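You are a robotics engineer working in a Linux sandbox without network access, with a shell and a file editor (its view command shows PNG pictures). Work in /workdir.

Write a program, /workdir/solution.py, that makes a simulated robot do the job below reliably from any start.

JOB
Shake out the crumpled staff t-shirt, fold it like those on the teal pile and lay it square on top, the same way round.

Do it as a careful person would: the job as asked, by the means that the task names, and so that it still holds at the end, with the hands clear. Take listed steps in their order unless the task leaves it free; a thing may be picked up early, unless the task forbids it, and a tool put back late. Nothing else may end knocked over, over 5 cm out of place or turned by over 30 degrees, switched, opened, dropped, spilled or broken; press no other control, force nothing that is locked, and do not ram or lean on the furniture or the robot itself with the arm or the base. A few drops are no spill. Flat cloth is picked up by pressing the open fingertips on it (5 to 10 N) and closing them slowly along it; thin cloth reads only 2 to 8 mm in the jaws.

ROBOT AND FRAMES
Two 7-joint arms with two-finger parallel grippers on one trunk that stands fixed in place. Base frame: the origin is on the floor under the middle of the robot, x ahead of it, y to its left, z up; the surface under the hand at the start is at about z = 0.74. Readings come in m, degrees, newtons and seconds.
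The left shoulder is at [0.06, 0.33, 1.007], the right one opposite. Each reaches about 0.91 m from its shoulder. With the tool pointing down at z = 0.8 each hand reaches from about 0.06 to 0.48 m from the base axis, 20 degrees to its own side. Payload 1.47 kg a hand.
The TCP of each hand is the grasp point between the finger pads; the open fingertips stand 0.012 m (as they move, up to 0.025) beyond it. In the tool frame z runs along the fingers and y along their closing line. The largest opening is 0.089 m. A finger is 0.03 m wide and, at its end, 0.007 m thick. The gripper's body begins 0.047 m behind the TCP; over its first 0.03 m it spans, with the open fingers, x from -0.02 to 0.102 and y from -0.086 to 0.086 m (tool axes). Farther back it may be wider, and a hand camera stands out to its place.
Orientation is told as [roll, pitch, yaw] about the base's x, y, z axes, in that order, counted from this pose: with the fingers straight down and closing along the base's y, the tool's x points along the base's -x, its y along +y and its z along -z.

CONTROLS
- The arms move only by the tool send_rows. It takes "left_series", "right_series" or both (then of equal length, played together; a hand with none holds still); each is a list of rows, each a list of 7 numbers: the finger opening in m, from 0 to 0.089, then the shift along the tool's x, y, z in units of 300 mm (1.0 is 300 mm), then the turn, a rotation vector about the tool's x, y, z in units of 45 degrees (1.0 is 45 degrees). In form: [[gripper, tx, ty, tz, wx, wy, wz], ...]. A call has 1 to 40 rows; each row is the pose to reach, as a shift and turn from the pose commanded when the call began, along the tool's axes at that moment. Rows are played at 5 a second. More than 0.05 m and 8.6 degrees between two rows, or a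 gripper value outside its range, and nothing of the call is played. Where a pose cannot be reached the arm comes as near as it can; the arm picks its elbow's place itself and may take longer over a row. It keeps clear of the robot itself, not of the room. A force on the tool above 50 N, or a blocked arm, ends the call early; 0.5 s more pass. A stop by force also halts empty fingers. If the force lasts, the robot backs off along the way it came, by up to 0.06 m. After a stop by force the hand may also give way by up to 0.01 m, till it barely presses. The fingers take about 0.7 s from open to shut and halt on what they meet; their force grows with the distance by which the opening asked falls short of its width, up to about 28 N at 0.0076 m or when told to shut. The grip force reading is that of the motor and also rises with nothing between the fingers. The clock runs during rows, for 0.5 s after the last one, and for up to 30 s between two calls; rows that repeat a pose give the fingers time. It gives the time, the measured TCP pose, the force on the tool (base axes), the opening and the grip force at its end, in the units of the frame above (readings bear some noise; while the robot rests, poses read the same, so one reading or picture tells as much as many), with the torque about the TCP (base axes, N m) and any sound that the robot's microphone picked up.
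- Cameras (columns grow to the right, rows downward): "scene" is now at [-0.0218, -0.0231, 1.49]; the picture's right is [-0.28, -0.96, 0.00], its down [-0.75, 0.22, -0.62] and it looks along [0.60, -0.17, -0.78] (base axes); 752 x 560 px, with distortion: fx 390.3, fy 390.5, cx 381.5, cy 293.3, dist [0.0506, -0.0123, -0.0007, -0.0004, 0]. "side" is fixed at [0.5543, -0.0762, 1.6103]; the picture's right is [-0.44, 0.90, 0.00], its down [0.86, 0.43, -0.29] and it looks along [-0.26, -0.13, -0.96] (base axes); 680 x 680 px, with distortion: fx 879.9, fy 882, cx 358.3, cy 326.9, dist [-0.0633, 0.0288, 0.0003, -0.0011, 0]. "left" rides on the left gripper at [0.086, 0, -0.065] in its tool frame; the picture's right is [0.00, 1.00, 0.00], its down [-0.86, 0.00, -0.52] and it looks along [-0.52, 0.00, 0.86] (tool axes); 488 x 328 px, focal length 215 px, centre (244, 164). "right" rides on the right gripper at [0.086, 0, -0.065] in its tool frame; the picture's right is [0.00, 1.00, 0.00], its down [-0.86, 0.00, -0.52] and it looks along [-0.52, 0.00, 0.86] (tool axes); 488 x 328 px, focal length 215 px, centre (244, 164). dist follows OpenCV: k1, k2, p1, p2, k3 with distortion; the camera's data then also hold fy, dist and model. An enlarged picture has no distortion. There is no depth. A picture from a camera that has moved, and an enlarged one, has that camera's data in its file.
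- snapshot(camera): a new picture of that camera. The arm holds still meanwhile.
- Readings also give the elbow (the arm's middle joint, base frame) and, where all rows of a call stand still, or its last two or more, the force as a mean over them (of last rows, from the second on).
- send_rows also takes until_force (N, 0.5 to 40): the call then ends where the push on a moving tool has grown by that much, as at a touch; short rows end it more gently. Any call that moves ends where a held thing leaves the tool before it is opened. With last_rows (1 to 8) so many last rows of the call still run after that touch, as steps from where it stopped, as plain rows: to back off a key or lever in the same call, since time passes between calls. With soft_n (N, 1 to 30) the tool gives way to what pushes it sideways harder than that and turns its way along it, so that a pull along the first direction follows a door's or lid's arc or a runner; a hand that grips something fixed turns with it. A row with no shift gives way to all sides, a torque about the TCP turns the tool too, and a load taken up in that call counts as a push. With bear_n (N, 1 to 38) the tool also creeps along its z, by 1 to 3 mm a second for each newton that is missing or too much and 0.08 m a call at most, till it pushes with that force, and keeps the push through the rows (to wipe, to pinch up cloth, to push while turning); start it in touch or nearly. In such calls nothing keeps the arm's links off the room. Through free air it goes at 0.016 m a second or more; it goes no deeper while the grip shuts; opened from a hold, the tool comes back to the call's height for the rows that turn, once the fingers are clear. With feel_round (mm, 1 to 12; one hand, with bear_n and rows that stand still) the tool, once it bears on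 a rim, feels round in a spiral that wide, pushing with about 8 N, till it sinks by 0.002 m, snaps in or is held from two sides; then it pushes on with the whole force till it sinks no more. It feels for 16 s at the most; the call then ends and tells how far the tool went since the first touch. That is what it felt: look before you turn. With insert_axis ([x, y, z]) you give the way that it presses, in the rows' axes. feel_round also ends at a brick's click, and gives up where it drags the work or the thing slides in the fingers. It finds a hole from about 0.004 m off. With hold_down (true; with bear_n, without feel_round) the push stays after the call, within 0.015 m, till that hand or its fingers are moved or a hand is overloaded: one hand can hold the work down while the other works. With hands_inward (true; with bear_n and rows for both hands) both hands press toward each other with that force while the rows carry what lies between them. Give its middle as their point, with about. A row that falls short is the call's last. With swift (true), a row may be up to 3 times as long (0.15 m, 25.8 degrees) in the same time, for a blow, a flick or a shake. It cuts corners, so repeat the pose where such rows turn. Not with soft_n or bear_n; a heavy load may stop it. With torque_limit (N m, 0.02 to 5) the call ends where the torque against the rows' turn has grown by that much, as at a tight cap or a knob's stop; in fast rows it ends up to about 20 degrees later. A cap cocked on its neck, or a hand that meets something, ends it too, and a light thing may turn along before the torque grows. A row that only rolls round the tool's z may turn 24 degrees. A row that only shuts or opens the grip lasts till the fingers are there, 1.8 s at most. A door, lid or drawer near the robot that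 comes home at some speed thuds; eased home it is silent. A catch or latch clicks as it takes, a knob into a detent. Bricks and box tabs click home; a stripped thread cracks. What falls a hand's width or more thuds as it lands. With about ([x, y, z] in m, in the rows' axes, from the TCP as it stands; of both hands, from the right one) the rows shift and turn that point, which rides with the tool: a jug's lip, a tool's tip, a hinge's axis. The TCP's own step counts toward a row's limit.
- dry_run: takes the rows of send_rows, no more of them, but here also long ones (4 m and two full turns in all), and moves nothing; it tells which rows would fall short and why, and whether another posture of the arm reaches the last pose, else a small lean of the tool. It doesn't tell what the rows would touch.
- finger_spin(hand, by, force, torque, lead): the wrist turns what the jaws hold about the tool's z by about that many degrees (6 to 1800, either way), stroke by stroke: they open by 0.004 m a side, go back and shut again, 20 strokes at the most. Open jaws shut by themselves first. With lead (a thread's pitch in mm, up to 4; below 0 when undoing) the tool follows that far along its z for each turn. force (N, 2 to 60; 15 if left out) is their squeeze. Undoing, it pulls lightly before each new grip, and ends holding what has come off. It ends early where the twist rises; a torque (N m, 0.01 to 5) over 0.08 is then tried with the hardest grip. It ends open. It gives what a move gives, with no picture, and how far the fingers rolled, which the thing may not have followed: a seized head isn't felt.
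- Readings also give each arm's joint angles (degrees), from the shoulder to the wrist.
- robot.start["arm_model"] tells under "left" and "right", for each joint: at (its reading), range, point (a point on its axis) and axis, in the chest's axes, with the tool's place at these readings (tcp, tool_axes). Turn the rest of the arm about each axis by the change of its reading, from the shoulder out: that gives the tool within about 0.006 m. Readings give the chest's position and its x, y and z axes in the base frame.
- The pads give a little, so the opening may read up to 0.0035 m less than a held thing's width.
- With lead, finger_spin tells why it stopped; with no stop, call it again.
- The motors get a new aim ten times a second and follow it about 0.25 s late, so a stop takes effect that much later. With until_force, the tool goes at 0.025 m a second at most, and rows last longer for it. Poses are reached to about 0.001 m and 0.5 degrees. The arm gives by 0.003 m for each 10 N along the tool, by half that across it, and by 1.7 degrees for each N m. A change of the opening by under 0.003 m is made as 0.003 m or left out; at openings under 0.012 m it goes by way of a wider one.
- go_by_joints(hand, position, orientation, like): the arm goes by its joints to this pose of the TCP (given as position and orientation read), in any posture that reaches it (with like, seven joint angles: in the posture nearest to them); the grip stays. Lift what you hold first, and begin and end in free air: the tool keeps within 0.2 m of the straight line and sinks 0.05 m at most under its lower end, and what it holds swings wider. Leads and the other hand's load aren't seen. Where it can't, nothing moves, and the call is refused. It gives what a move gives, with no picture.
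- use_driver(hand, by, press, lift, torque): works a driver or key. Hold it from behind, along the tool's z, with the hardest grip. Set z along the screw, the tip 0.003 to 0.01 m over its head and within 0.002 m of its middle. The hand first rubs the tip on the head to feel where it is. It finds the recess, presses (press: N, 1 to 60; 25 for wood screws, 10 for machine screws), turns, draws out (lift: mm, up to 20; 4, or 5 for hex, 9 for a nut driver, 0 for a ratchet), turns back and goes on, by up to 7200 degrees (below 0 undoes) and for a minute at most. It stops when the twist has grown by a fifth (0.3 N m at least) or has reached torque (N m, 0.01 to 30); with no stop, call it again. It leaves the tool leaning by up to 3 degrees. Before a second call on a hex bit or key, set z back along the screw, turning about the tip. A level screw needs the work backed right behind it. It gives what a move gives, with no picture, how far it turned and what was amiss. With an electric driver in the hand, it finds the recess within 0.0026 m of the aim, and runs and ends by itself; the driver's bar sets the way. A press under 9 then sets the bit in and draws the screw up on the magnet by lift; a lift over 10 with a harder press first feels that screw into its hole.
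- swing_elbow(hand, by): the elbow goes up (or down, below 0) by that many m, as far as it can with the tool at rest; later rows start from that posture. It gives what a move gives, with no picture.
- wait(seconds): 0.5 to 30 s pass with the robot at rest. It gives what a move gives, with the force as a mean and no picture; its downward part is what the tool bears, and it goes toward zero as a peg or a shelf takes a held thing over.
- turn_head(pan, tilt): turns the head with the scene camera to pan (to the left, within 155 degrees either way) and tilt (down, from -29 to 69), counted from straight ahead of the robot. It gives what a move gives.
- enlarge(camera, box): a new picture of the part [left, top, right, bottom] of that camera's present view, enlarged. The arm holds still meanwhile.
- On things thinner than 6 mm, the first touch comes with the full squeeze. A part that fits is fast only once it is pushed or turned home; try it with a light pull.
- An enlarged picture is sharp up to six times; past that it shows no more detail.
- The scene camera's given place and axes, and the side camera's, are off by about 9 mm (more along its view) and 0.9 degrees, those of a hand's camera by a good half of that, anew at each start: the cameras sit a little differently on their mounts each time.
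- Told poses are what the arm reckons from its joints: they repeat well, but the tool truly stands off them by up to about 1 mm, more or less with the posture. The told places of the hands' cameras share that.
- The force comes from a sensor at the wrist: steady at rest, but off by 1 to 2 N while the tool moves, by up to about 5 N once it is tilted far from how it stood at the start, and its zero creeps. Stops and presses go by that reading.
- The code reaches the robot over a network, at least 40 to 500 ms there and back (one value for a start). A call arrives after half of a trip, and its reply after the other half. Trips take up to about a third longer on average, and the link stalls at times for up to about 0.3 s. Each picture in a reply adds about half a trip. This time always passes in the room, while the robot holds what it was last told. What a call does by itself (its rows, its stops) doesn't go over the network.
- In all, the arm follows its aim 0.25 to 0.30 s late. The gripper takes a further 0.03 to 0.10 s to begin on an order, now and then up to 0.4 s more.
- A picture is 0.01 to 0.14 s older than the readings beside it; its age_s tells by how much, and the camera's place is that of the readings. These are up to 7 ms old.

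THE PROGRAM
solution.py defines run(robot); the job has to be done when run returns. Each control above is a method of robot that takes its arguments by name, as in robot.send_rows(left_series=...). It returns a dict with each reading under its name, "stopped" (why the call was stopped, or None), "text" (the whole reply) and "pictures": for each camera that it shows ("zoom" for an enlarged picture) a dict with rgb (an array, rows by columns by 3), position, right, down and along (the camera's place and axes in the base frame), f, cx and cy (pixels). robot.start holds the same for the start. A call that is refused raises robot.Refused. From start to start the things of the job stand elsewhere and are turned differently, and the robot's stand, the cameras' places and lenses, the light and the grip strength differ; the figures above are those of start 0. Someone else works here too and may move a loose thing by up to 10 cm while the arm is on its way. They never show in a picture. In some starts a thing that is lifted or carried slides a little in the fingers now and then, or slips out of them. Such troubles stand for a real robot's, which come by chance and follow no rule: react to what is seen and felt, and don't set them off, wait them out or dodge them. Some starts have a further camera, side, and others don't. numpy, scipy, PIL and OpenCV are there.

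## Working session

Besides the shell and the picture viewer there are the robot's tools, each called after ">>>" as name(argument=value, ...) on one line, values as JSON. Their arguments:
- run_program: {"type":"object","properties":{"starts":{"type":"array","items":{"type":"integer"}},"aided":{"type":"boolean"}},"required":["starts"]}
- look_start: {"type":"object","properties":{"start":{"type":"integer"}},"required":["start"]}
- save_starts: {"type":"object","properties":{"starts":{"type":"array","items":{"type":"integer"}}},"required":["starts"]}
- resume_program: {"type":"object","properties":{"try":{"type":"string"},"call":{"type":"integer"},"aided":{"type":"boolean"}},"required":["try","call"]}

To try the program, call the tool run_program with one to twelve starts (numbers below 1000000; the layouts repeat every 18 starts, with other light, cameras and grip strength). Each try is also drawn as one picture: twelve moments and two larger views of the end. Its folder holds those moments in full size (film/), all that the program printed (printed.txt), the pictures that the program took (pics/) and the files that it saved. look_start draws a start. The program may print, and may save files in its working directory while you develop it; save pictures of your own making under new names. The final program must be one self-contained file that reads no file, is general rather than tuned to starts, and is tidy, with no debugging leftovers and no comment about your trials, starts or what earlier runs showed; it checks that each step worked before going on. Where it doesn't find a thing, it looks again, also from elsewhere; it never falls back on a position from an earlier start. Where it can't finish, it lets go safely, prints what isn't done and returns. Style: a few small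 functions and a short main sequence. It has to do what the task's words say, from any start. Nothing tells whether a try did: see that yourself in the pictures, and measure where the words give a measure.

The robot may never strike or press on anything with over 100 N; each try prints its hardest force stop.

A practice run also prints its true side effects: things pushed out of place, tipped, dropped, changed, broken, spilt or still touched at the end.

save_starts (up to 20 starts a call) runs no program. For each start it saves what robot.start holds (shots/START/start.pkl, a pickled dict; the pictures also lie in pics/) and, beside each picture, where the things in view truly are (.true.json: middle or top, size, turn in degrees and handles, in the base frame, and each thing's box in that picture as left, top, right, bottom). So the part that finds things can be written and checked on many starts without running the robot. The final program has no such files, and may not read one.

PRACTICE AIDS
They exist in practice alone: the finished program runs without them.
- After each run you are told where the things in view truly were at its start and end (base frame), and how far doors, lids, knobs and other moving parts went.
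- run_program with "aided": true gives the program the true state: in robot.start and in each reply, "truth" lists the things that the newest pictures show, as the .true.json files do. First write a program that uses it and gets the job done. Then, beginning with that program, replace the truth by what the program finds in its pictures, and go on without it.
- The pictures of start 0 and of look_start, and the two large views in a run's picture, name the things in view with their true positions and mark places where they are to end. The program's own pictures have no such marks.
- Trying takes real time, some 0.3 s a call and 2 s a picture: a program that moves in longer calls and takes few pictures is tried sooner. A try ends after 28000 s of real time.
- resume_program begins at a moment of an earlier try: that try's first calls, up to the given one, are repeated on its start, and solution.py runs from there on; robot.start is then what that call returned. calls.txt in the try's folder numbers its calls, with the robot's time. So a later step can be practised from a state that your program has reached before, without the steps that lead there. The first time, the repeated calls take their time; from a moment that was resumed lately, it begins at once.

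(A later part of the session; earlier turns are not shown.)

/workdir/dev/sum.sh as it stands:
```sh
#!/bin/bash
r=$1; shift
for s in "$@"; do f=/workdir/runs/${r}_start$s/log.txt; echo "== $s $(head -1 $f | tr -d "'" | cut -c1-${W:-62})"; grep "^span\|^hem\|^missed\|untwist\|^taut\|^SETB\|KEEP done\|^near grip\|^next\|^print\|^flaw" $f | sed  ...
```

```bash
cd /workdir; W=70 dev/sum.sh 017 130 137 132 142 128 135 134 138 131 127 129 139
```

```text
== 130 4 {iron: 0, mid: 0.364, drop: 0.012, inset: 0.011, pull: 0.004, u: (0.
span 0.736;hem 0.015 0.184;next 0.354 0.613 left;span 0.665;hem 0.006 0.392;SETBACK the doubled shirt does not show its front;span 0.735;hem 0.015 0.176;next 0.39 0.57 right;span 0.673;hem 0.013 0.11;next 0.377 0.657 left;
== 137 11 {iron: (0.045, 2), mid: 0.364, drop: 0.012, inset: 0.011, pull: 0.0
span 0.655;hem 0.004 0.389;print 0.176 [0.182, 0.19] -0.358;near grip 0.003;SETBACK stopped in row 6 (right hand): the force on the tool passed it;span 0.636;hem 0.016 0.138;next 0.35 0.619 right;
== 132 6 {iron: (0.045, 4), mid: 0.364, drop: 0.012, inset: 0.011, pull: 0.00
span 0.641;hem 0.005 0.387;hem 0.005 0.386;untwist refused right it found no way there; nothing moved [-127.2, -6;print 0.167 [0.172, 0.19] -0.716;near grip 0.003;KEEP done;flaw [0.005, 0.007] 2.605 [-0.145, 0.145, -0.198, 0.167]; o0.0031 o0.0036
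== 142 16 {iron: 0, mid: 0.372, drop: 0.012, inset: 0.011, pull: 0.004, u: (0
span 0.747;hem 0.015 0.23;next 0.351 0.62 left;missed the left hand holds no cloth;span 0.729;hem 0.007 0.374;print 0.17 [0.188, 0.188] 3.216;near grip 0.007;KEEP done;SETBACK the shirt's front does not show on the pile; o0.0047 o0.0047
== 128 2 {iron: (0.045, 2), mid: 0.372, drop: 0.012, inset: 0.011, pull: 0.00
span 0.629;hem 0.004 0.413;print 0.18 [0.178, 0.184] 0.068;near grip 0.006;KEEP done;flaw [0.005, -0.019] -1.395 [-0.154, 0.15, -0.193, 0.182]; o0.0044 o0.0048
== 135 9 {iron: (0.045, 4), mid: 0.372, drop: 0.012, inset: 0.011, pull: 0.00
span 0.75;hem 0.014 0.142;next 0.346 0.603 left;span 0.68;hem 0.007 0.397;print 0.185 [0.188, 0.19] 0.216;print 0.184 [0.188, 0.19] 0.306;near grip 0.006;KEEP done;flaw [0.008, -0.027] 8.053 [-0.149, 0.145, -0.195, 0.182];SETBACK the shirt does not lie square on the pile; o0.005 o0.005
== 134 8 {iron: 0, mid: 0.364, drop: 0.012, inset: 0.011, pull: 0.004, u: (0.
span 0.675;hem 0.006 0.375;hem 0.005 0.376;missed the left hand holds no cloth;hem 0.003 0.362;missed the left hand holds no cloth;hem 0.003 0.356;SETBACK the left hand holds no cloth;span 0.616;hem 0.012 0.11;next 0.317 0.476 left;missed the left hand fell short;SETBACK the fingers get no hold on the shirt;
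== 138 12 {iron: (0.045, 2), mid: 0.364, drop: 0.012, inset: 0.011, pull: 0.0
span 0.685;hem 0.003 0.415;print 0.18 [0.188, 0.187] 1.716;near grip 0.006;KEEP done;flaw [0.001, -0.006] -3.29 [-0.159, 0.152, -0.197, 0.171];SETBACK the shirt sticks out over the pile;span 0.576; o0.0047 o0.0058
== 131 5 {iron: (0.045, 4), mid: 0.364, drop: 0.012, inset: 0.011, pull: 0.00
span 0.735;hem 0.014 0.145;next 0.334 0.642 left;span 0.704;hem 0.004 0.406;print 0.173 [0.175, 0.185] -1.5;print 0.173 [0.178, 0.186] -1.5;near grip 0.004;KEEP done;flaw [-0.005, -0.01] 5.105 [-0.15, 0.152, -0.191, 0.189]; o0.0032 o0.0052
== 127 1 {iron: 0, mid: 0.372, drop: 0.012, inset: 0.011, pull: 0.004, u: (0.
span 0.671;hem 0.004 0.403;print 0.184 [0.187, 0.191] 0.784;print 0.183 [0.188, 0.19] 0.784;near grip 0.005;KEEP done;flaw [0.005, -0.024] 1.657 [-0.149, 0.146, -0.19, 0.178]; o0.0048 o0.0044
== 129 3 {iron: (0.045, 2), mid: 0.372, drop: 0.012, inset: 0.011, pull: 0.00
span 0.765;hem 0.013 0.215;next 0.359 0.621 left;span 0.687;hem 0.008 0.394;hem 0.008 0.399;print 0.182 [0.19, 0.19] 1.716;print 0.181 [0.19, 0.192] 1.716;near grip 0.005;KEEP done;flaw [0.006, -0.013] 4.993 [-0.145, 0.146, -0.192, 0.18]; o0.0044 o0.0048
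== 139 13 {iron: (0.045, 4), mid: 0.372, drop: 0.012, inset: 0.011, pull: 0.0
span 0.712;hem 0.004 0.413;hem 0.004 0.414;print 0.186 [0.18, 0.184] 0.5;print 0.187 [0.18, 0.184] 0.5;near grip 0.006;KEEP done;flaw [-0.003, -0.02] 1.71 [-0.156, 0.146, -0.194, 0.18]; o0.0048 o0.0064
```

```bash
cd /workdir; cat dev/head.py dev/steps.py
```

```text
import cv2
import numpy as np
from scipy import interpolate, ndimage, optimize
from scipy.spatial.transform import Rotation as Rot, Slerp

HANDS = ("left", "right")
SIDE = {"left": 1, "right": -1}
SHOULDER = {hand: np.array([0.06, 0.33 * SIDE[hand], 1.007]) for hand in HANDS}
DOWN = Rot.from_matrix(np.diag([-1.0, 1.0, -1.0]))
ARM_LENGTH, WRIST_OFFSET, WRIST_LENGTH, FINGERTIP = 0.635, 0.076, 0.247, 0.024
TABLE_Z = 0.74

# ---------------------------------------------------------------- steps
def calibrate(rig, pic):
    """Find how the head camera sits on its mount by looking at the fingertips."""
    sightings = []
    for x, y in ((0.34, 0.2), (0.58, 0.2)):
        rig.move({hand: [(x, y * side, 0.93, 180 + 25 * side, 0.089)] for hand, side in SIDE.items()})
        for hand in HANDS:
            tcp, axes = rig.pose(hand)
            zoom = rig.zoom(pic, rig.tip(hand), 60)
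            offset, contrast = finger_offset(zoom, tcp, axes.as_matrix(), rig.reading[hand + "_opening"])
            log("cal", offset, contrast)
            if contrast > 0.15:
                sightings.append((zoom, rig.tip(hand), project(zoom, rig.tip(hand)) + offset))
    error, miss = camera_error(sightings)
    log("camera", error, miss, len(sightings))
    if abs(error).max() < 0.06:
        rig.camera_error = error


class Scene:
    """The table's edges and the pile."""

    def __init__(self, rig):
        pic = keep("scene", rig.look())
        self.top = TABLE_Z + 0.039
        found = blobs(tint(top_view(pic, self.top)) > 0.06, 0.01)[:2]
        pile, heap = sorted(found, key=lambda mask: places(mask)[:, 1].mean())
        self.pile, self.size = pile_top(pic, self.top, np.r_[places(pile).mean(0), 180])
        self.near, self.far, self.left = table_edges(pic, places(heap).mean(0))
        self.home = self.pile[:2].copy()
        self.work = np.array([np.clip(self.pile[0], 0.45, 0.56), np.interp(self.pile[0], [0.41, 0.61], [-0.18, -0.25])])
        log("scene", self.pile, self.size, self.near, self.far, self.left)

    @property
    def right(self):
        """Where the free part of the table ends at the pile."""
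        return self.pile[1] + self.size[0] / 2 + 0.01

    def find_pile(self, pic):
        self.pile, _ = pile_top(pic, self.top, self.pile, self.size)
        log("pile", self.pile)

    def cloth(self, pic, z=TABLE_Z + 0.004):
        """The shirt on the free part of the table."""
        free = ((MAP_Y > self.right + 0.005) | (MAP_X > self.pile[0] + 0.26)) & (MAP_Y < self.left + 0.1)
        found = blobs((tint(top_view(pic, z)) > 0.06) & free, 0.005)
        if not found:
            raise Setback("no shirt in view")
        return found[0]


def pair(x, y, z, span, yaws=(180, 180), lean=0):
    """Waypoints for both hands, a span apart across the table."""
    return {hand: (x, y + SIDE[hand] * span / 2, z, yaw, None, lean, 0) for hand, yaw in zip(HANDS, yaws)}


def together(rig, *pairs, **options):
    return rig.move({hand: [both[hand] for both in pairs] for hand in HANDS}, **options)


def let_go(rig, hands=HANDS, opening=0.06):
    rig.grip(hands, [opening])
    rig.park(hands)


def pinch(rig, spots, z=TABLE_Z + 0.012, sweep=None):
    """Press the open fingers on the cloth and close them; spots: for each hand (point, yaw, opening, lean to x, lean to y)."""
    rig.move({hand: [(max(point[0], 0.36), point[1], z + 0.12, *rest)] for hand, (point, *rest) in spots.items()})
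    rig.untwist(spots)
    rig.move({hand: [(*point, z + 0.04), (None, None, z)] for hand, (point, *_) in spots.items()})
    shares = np.array([1] * 4 + [0.66, 0.33, 0] if sweep is None else [1] * 4 + list(np.linspace(1, 0, 7)) + [0, 0])
    rig.grip(spots, {hand: shares * spot[2] for hand, spot in spots.items()}, sweep, bear_n=7)


def loose_tip(mask):
    """Chooses the point that sticks out farthest from the bulk of the cloth."""
    disc = cv2.getStructuringElement(cv2.MORPH_ELLIPSE, (41, 41))
    core = cv2.morphologyEx(mask.astype(np.uint8), cv2.MORPH_OPEN, disc) > 0
    return places(mask)[np.argmax(ndimage.distance_transform_edt(~core)[mask])]


def farthest(*weighted):
    """Chooses the point of a mask that is farthest from some (weight, point) pairs."""
    def choose(mask):
        points = places(mask)
        return points[np.argmax(sum(weight * np.linalg.norm(points - point[:2], axis=1) for weight, point in weighted))]
    return choose


ANY_TIP = {"left": loose_tip}
BOTH_SLEEVES = {hand: farthest((1, np.array([0, -10 * side]))) for hand, side in SIDE.items()}
LEFT_SLEEVE, OTHER_SLEEVE = ({"left": BOTH_SLEEVES[hand]} for hand in HANDS)


def tip_spot(scene, hand, mask, tip, depth):
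    """Where and how to pinch just inside a tip of the cloth. A tool that has to lean closes across its lean."""
    points = places(mask)
    inward = points[np.linalg.norm(points - tip, axis=1) < 0.05].mean(0) - tip
    point = tip + depth * inward / np.linalg.norm(inward)
    outward, lean = bearing(hand, point), 30 * (point[0] > scene.far - 0.15)
    upright = not lean and lean_for(hand, np.r_[point, TABLE_Z])[0].magnitude() < 0.03
    turn = (heading(inward) + 90 - outward) % 180 - 90 if upright else 0
    return point, 180 + outward + turn, 0.05 if hand == 'left' else 0.038, *(lean * unit(outward))


def grasp(rig, find_spots, **how):
    """Pinch where a fresh look says; after a miss, let go, look again and pinch farther in."""
    for deeper in (0, 0.008, 0.02):
        spots = find_spots(deeper)
        try:
            return pinch(rig, spots, **how)
        except Setback as reason:
            log("missed", reason)
            let_go(rig, list(spots))
    raise Setback("the fingers get no hold on the shirt")


def take(rig, scene, choosers):
    """Pinch the tips of the cloth that the choosers pick."""
    def find_spots(deeper):
        mask = scene.cloth(keep("take", rig.look())) & (MAP_X > scene.near) & (MAP_Y < scene.left)
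        return {hand: tip_spot(scene, hand, mask, choose(mask), 0.02 + deeper) for hand, choose in choosers.items()}
    grasp(rig, find_spots)


def draw_out(rig, scene):
    """Hang the shirt from the left hand, lay it out as a rope and take its other end."""
    high = np.array([max(scene.near + 0.15, 0.42), scene.right + 0.17, 1.53])
    while lean_for("left", high)[1] > -0.01:
        high[1] += 0.01
    x, y, z = high
    rig.move({"left": [(None, None, max(rig.state["left"][2], 0.95)), (x, y + 0.2, 1.3, 180, None, 0, 0), high]})
    rig.move({"left": [(x, y + 0.02, z - 0.07), high] * 2}, step=0.08, swift=True, hold=3)
    rig.move({"left": [(x, y + 0.1, z - 0.07), (x, y + 0.68, 0.9)]})
    take(rig, scene, {"right": farthest((1, rig.tip("left")))})


def shake_out(rig, scene):
    """Stretch the shirt between the hands, shake it, draw it away onto the table and let go; gives where they held it."""
    x, z = max(scene.near + 0.18, 0.42), TABLE_Z + 0.6
    y = min(np.clip(0.2, scene.right + 0.35, scene.right + 0.43), scene.left - 0.27)
    span = min(rig.span() - 0.02, 0.7)
    rig.move({hand: [(None, None, 0.9), pair(x, y, z, span)[hand]] for hand in HANDS})
    together(rig, pair(x, y, z, 0.82), until_force=3.5)
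    span = rig.span() - 0.015
    log("span", span)
    together(rig, *[pair(x + dx, y, z + dx / 2, span - 0.02) for dx in (0.06, -0.06) * 2 + (0,)], step=0.14, swift=True)
    end = max(scene.near + 0.45, 0.8)
    start = max(end - 0.58, 0.26)
    together(rig, pair(start, y, z, span), hold=4)
    together(rig, pair(start + 0.14, y, TABLE_Z + 0.47, span), pair(end - 0.04, y, TABLE_Z + 0.06, span, lean=30),
             pair(end, y, TABLE_Z + 0.018, span, lean=30))
    held = {hand: rig.tip(hand)[:2] for hand in HANDS}
    let_go(rig)
    return held


def body_frame(mask):
    """Frame of a shirt that lies with its hem toward the robot, how well the outline fits, and how far the sides lie open."""
    frame, gap = fit_part(mask, 0.695, V > 0.485, range(150, 211, 3))
    seam = min(0.11 + run_of(~mask, on_table(frame, (u, 0.585)), frame[2] + 180) for u in (0.256, -0.256))
    log("hem", frame, gap, seam)
    return frame, gap, seam


def next_hold(mask, held, two_handed):
    """Choosers for the next try, from how the shirt lies that was last held at two points."""
    line = np.r_[held["left"], heading(held["left"] - held["right"]) + 90]
    depth = in_frame(line, places(mask))[:, 1]
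    tip = places(mask)[np.argmax(depth)]
    keeping, changing = sorted(HANDS, key=lambda hand: -np.linalg.norm(tip - held[hand]))
    log("next", depth.max(), np.linalg.norm(tip - held[keeping]), keeping)
    if two_handed and np.linalg.norm(held["left"] - held["right"]) > 0.69 and np.linalg.norm(tip - held[keeping]) > 0.55:
        return {keeping: farthest((1, held[changing]), (-0.5, held[keeping])), changing: farthest((1, held[keeping]), (0.6, held[changing]))}
    return {"left": farthest(*[(1, point) for point in held.values()], (-0.5, tip))} if depth.max() > 0.34 else ANY_TIP


def spread(rig, scene, choosers):
    """Shake the shirt out, changing holds till it was held by both sleeves and lies flat."""
    for _ in range(8):
        take(rig, scene, choosers)
        if "right" not in choosers:
            draw_out(rig, scene)
        held = shake_out(rig, scene)
        mask = scene.cloth(keep("lay", rig.look()))
        _, gap, seam = body_frame(mask)
        if gap < 0.008 and seam > 0.367:
            return
        if gap < 0.012 and seam > 0.33:
            choosers = LEFT_SLEEVE if choosers is BOTH_SLEEVES else BOTH_SLEEVES
        else:
            choosers = next_hold(mask, held, "right" not in choosers)
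    raise Setback("the shirt does not come to lie flat")


def fold_in_half(rig, scene, P):
    """Lift the shirt by its side seams at half length and lay it down doubled, the collar far and on top."""
    def find_spots(deeper):
        mask = scene.cloth(rig.look())
        frame, gap, _ = body_frame(mask)
        if gap > 0.01:
            raise Setback("the shirt no longer lies flat")
        middle, ways = on_table(frame, (0, P["mid"])), {hand: frame[2] - 90 * side for hand, side in SIDE.items()}
        log("sides", [run_of(mask, middle, way) for way in ways.values()])
        return {hand: (middle + (min(run_of(mask, middle, way), 0.245) - 0.02 - deeper) * unit(way), 2 * frame[2] - way, 0.04, 0, 0)
                for hand, way in ways.items()}
    grasp(rig, find_spots)
    span, fold, aim = rig.span() + 0.004, max(scene.near + 0.015, 0.26), min(scene.work[1] + 0.44, scene.left - 0.25)
    start = min(fold + 0.52, 0.855, scene.far - 0.11)

    def at(x, height, slack=0):
        return pair(x, aim, TABLE_Z + height, span - slack, (270, 90))
    together(rig, {hand: (None, None, TABLE_Z + 0.1) for hand in HANDS}, at(0.62, 0.45))
    together(rig, *[at(0.62 + dx, 0.45 + dx / 2, 0.01) for dx in (0.04, -0.04, 0)], step=0.1, swift=True, hold=3)
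    together(rig, at(start - 0.03, 0.41), at(start, 0.39), step=[0.035, 0.015], hold=6)
    together(rig, at(start - 0.18, 0.277), at(fold + 0.06, 0.055), at(fold + 0.012, 0.015), step=[0.095, 0.046, 0.03], swift=True)
    let_go(rig, opening=0.04)


def half_frame(scene, pic):
    """The doubled shirt, its frame with the origin on the print, and how far the fold is from there."""
    mask = scene.cloth(pic, TABLE_Z + 0.006)
    frame = print_frame(pic, TABLE_Z + 0.006, mask)
    if frame is None:
        raise Setback("the doubled shirt does not show its front", OTHER_SLEEVE)
    fold, facing = side_of(mask, frame[:2], 180, 0.15)
    tips = np.array([run_of(mask, on_table(frame, (u, 0)), facing + 180) for u in (-0.076, 0.076)])
    log("print", fold, tips, frame[2] - facing)
    if abs(tips - 0.188).max() > 0.02 or abs(fold - 0.174) > 0.022 or abs(frame[2] - facing) > 6:
        raise Setback("the doubled shirt does not lie flat and even", BOTH_SLEEVES)
    return mask, np.r_[frame[:2], facing], fold


def slide_pile(rig, scene, goal):
    """Push the pile sideways with the right hand's open fingers."""
    way = goal - scene.pile[:2]
    side = np.sign(way[1])
    way[0] = np.clip(way[0], -0.15 * abs(way[1]), 0.15 * abs(way[1]))
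    step = way / abs(way[1])
    touch = scene.pile[:2] + (0.012, 0) - (scene.size[0] / 2 + 0.025) * step

    def at(point, height=0):
        aside = lean_aside("right", point)
        return *point, TABLE_Z - 0.007 + 0.0003 * abs(aside) + height, 180 - 90 * side, 0.089, 0, aside
    rig.move({"right": [at(touch - 0.03 * step, 0.16)]})
    rig.untwist(["right"])
    rig.move({"right": [at(touch - 0.03 * step)]})
    rig.move({"right": [at(touch + share * way) for share in (0.3, 0.6, 1)]}, step=0.025)
    rig.move({"right": [at(touch + way - 0.02 * step, height) for height in (0.003, 0.16)]})
    rig.park(["right"])
    scene.pile[:2] += way


def take_side_line(rig, scene, P):
    """Pinch both layers at both ends of the line along which the right side is to be folded under; gives its near end."""
    for deeper in (0, 0.004, 0.008):
        mask, frame, fold = half_frame(scene, keep("pushed", rig.look()))
        along, width = frame[2] - 180, np.clip(2 * fold - 0.27 + deeper, 0.06, 0.089)
        ends = [on_table(frame, (u, way * run_of(mask, on_table(frame, (u, 0)), along + 90 + 90 * way))) for u, way in zip(P["u"], (1, -1))]
        log("line", frame, *ends, width)
        near, far = ends[0] + (P["inset"] + deeper) * unit(along), ends[1] - (width / 2 - 0.012) * unit(along)
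        try:
            pinch(rig, {"left": (near, 180 + along, 0.05, 0, 0), "right": (far, 270 + along, width, 0, max(lean_aside("right", far), 40))},
                  TABLE_Z + 0.016, {"left": np.zeros(2), "right": -unit(along)})
            for opening in (0.055, 0.06):
                log("near grip", rig.reading["left_opening"])
                if rig.reading["left_opening"] < 0.003:
                    rig.grip(["left"], [opening])
                    pinch(rig, {"left": (near, 180 + along, opening, 0, 0)}, TABLE_Z + 0.016)
            return np.r_[ends[0], along]
        except Setback as reason:
            log("missed", reason)
            let_go(rig)
    raise Setback("the fingers get no hold on the doubled shirt")


def fold_sides(rig, scene, line, P):
    """Hang the doubled shirt from that line and drape it on the pile so that both sides come to lie under the middle."""
    inset, reach = (in_frame(line, rig.tip(hand)[:2])[1] for hand in HANDS)
    v, span = scene.size[1] / 2 - inset + P["dv"], reach - inset + P["pull"]
    rig.move({hand: [(None, None, TABLE_Z + 0.06)] for hand in HANDS}, step=0.025)

    def at(u, height, left, right, hanging=1, pull=0):
        return {"left": (*on_table(scene.pile, (u, v)), scene.top + height, scene.pile[2], None, 0, -left),
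                "right": (*on_table(scene.pile, (u + (1 - hanging) * (P["u"][1] - P["u"][0]), v - span - pull)),
                          scene.top + height - hanging * P["drop"], scene.pile[2] + 90, None, 0, right)}
    u = in_frame(scene.pile, line[:2])[0]
    together(rig, at(u - 0.08, 0.25, 15, 30), at(u, 0.52, 30, 30))
    together(rig, *[at(u + du, 0.52 - du / 2, 30, 30, pull=-0.005) for du in (0.04, -0.04) * 2], at(u, 0.52, 30, 30), step=0.1, swift=True, hold=3)
    together(rig, at(0.085, 0.5, 55, 60), step=0.035, hold=3)
    keep("hang3", rig.look())
    together(rig, at(0.03, 0.395, 45, 48), at(-0.245, 0.26, 20, 30), at(-0.1, 0.235, 22, 30, 0.8),
             at(P["end"] - 0.05, 0.07, 22, 33, 0.2), at(P["end"], 0.02, 20, 33, 0), step=0.025)
    rig.grip(["right"], [0] * 10 + list(np.linspace(0, 0.075, 6)), {"right": unit(scene.pile[2])}, bear_n=4)
    if P["iron"]:
        keep("open", rig.look())
        point = rig.tip("right")[:2]
        rig.move({"right": [point, point - P["iron"][0] * unit(scene.pile[2])]}, step=0.008, bear_n=P["iron"][1])
        rig.state["right"][:3] = rig.tip("right")
    rig.grip(["left"], [0.03])
    leave_pile(rig, scene)


def leave_pile(rig, scene):
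    rig.move({hand: [(None, None, scene.top + 0.1), (None, scene.pile[1] + 0.08 + 0.2 * SIDE[hand], 1.0)] for hand in HANDS})
    rig.park()


def flaw(rig, scene):
    """What is wrong with the shirt as it lies on the pile, if anything."""
    pic = keep("dz", corrected(rig.zoom(keep("done", rig.look()), [*scene.pile[:2], scene.top], 115), rig.camera_error))
    mask = blobs(tint(top_view(pic, scene.top + 0.016)) > 0.06, 0.01)[0]
    frame = print_frame(pic, scene.top + 0.021, mask)
    if frame is None:
        return "the shirt's front does not show on the pile"
    u, v = in_frame(scene.pile, places(mask)).T
    log("flaw", in_frame(scene.pile, frame[:2]), frame[2] - scene.pile[2], np.array([u.min(), u.max(), -v.max(), -v.min()]))
    if abs(u).max() > 0.158 or abs(v).max() > 0.208:
        return "the shirt sticks out over the pile"
    if abs(in_frame(scene.pile, frame[:2]) - (-0.002, -0.01)).max() > 0.018 or abs(frame[2] - scene.pile[2]) > 6:
        return "the shirt does not lie square on the pile"


def put_down(rig, scene, hand):
    """Lift the shirt clear and lay it on the free part of the table; gives a chooser for the end that hung lowest."""
    x, y = max(scene.near + 0.13, 0.38), min(scene.right + 0.28, 0.2)
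    rig.move({hand: [(None, None, max(rig.state[hand][2], 1.0)), (x, y, 1.45, 180, None, 0, 0)]})
    rig.move({hand: [(x + 0.03, y, 1.38), (x, y, 1.45)] * 2}, step=0.08, swift=True, hold=3)
    rig.move({hand: [(min(x + 0.35, 0.73), y, TABLE_Z + 0.08)]})
    held = rig.tip(hand)
    let_go(rig, [hand])
    return {"left": farthest((1, held))}


def take_off_pile(rig, scene):
    """Pinch the shirt where it lies on the pile; gives the hand that holds it."""
    hand = "left" if scene.pile[1] > -0.3 else "right"
    for u, v in ((-0.1, -0.12), (0, 0), (0.08, 0.1), (-0.08, 0.1), (0.08, -0.1)):
        try:
            pinch(rig, {hand: (on_table(scene.pile, (u, v)), 180, 0.05, 0, 0)}, scene.top + 0.035)
            return hand
        except Setback:
            let_go(rig, [hand])
    raise Setback("the shirt is not to be found")


def clear_up(rig, scene, choosers):
    """Get the shirt onto the free part of the table and the pile into its place; gives the choosers to go on with."""
    holding = [hand for hand in HANDS if rig.holds(hand)][:1]
    let_go(rig, [hand for hand in HANDS if hand not in holding])
    pushed = np.linalg.norm(scene.pile[:2] - scene.home) > 0.02
    if not holding:
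        try:
            scene.cloth(rig.look())
            if pushed:
                take(rig, scene, LEFT_SLEEVE)
                holding = ["left"]
        except Setback:
            holding = [take_off_pile(rig, scene)]
    if holding:
        choosers = put_down(rig, scene, *holding)
    if pushed:
        scene.find_pile(keep("cleared", rig.look()))
        slide_pile(rig, scene, scene.home)
    return choosers
```

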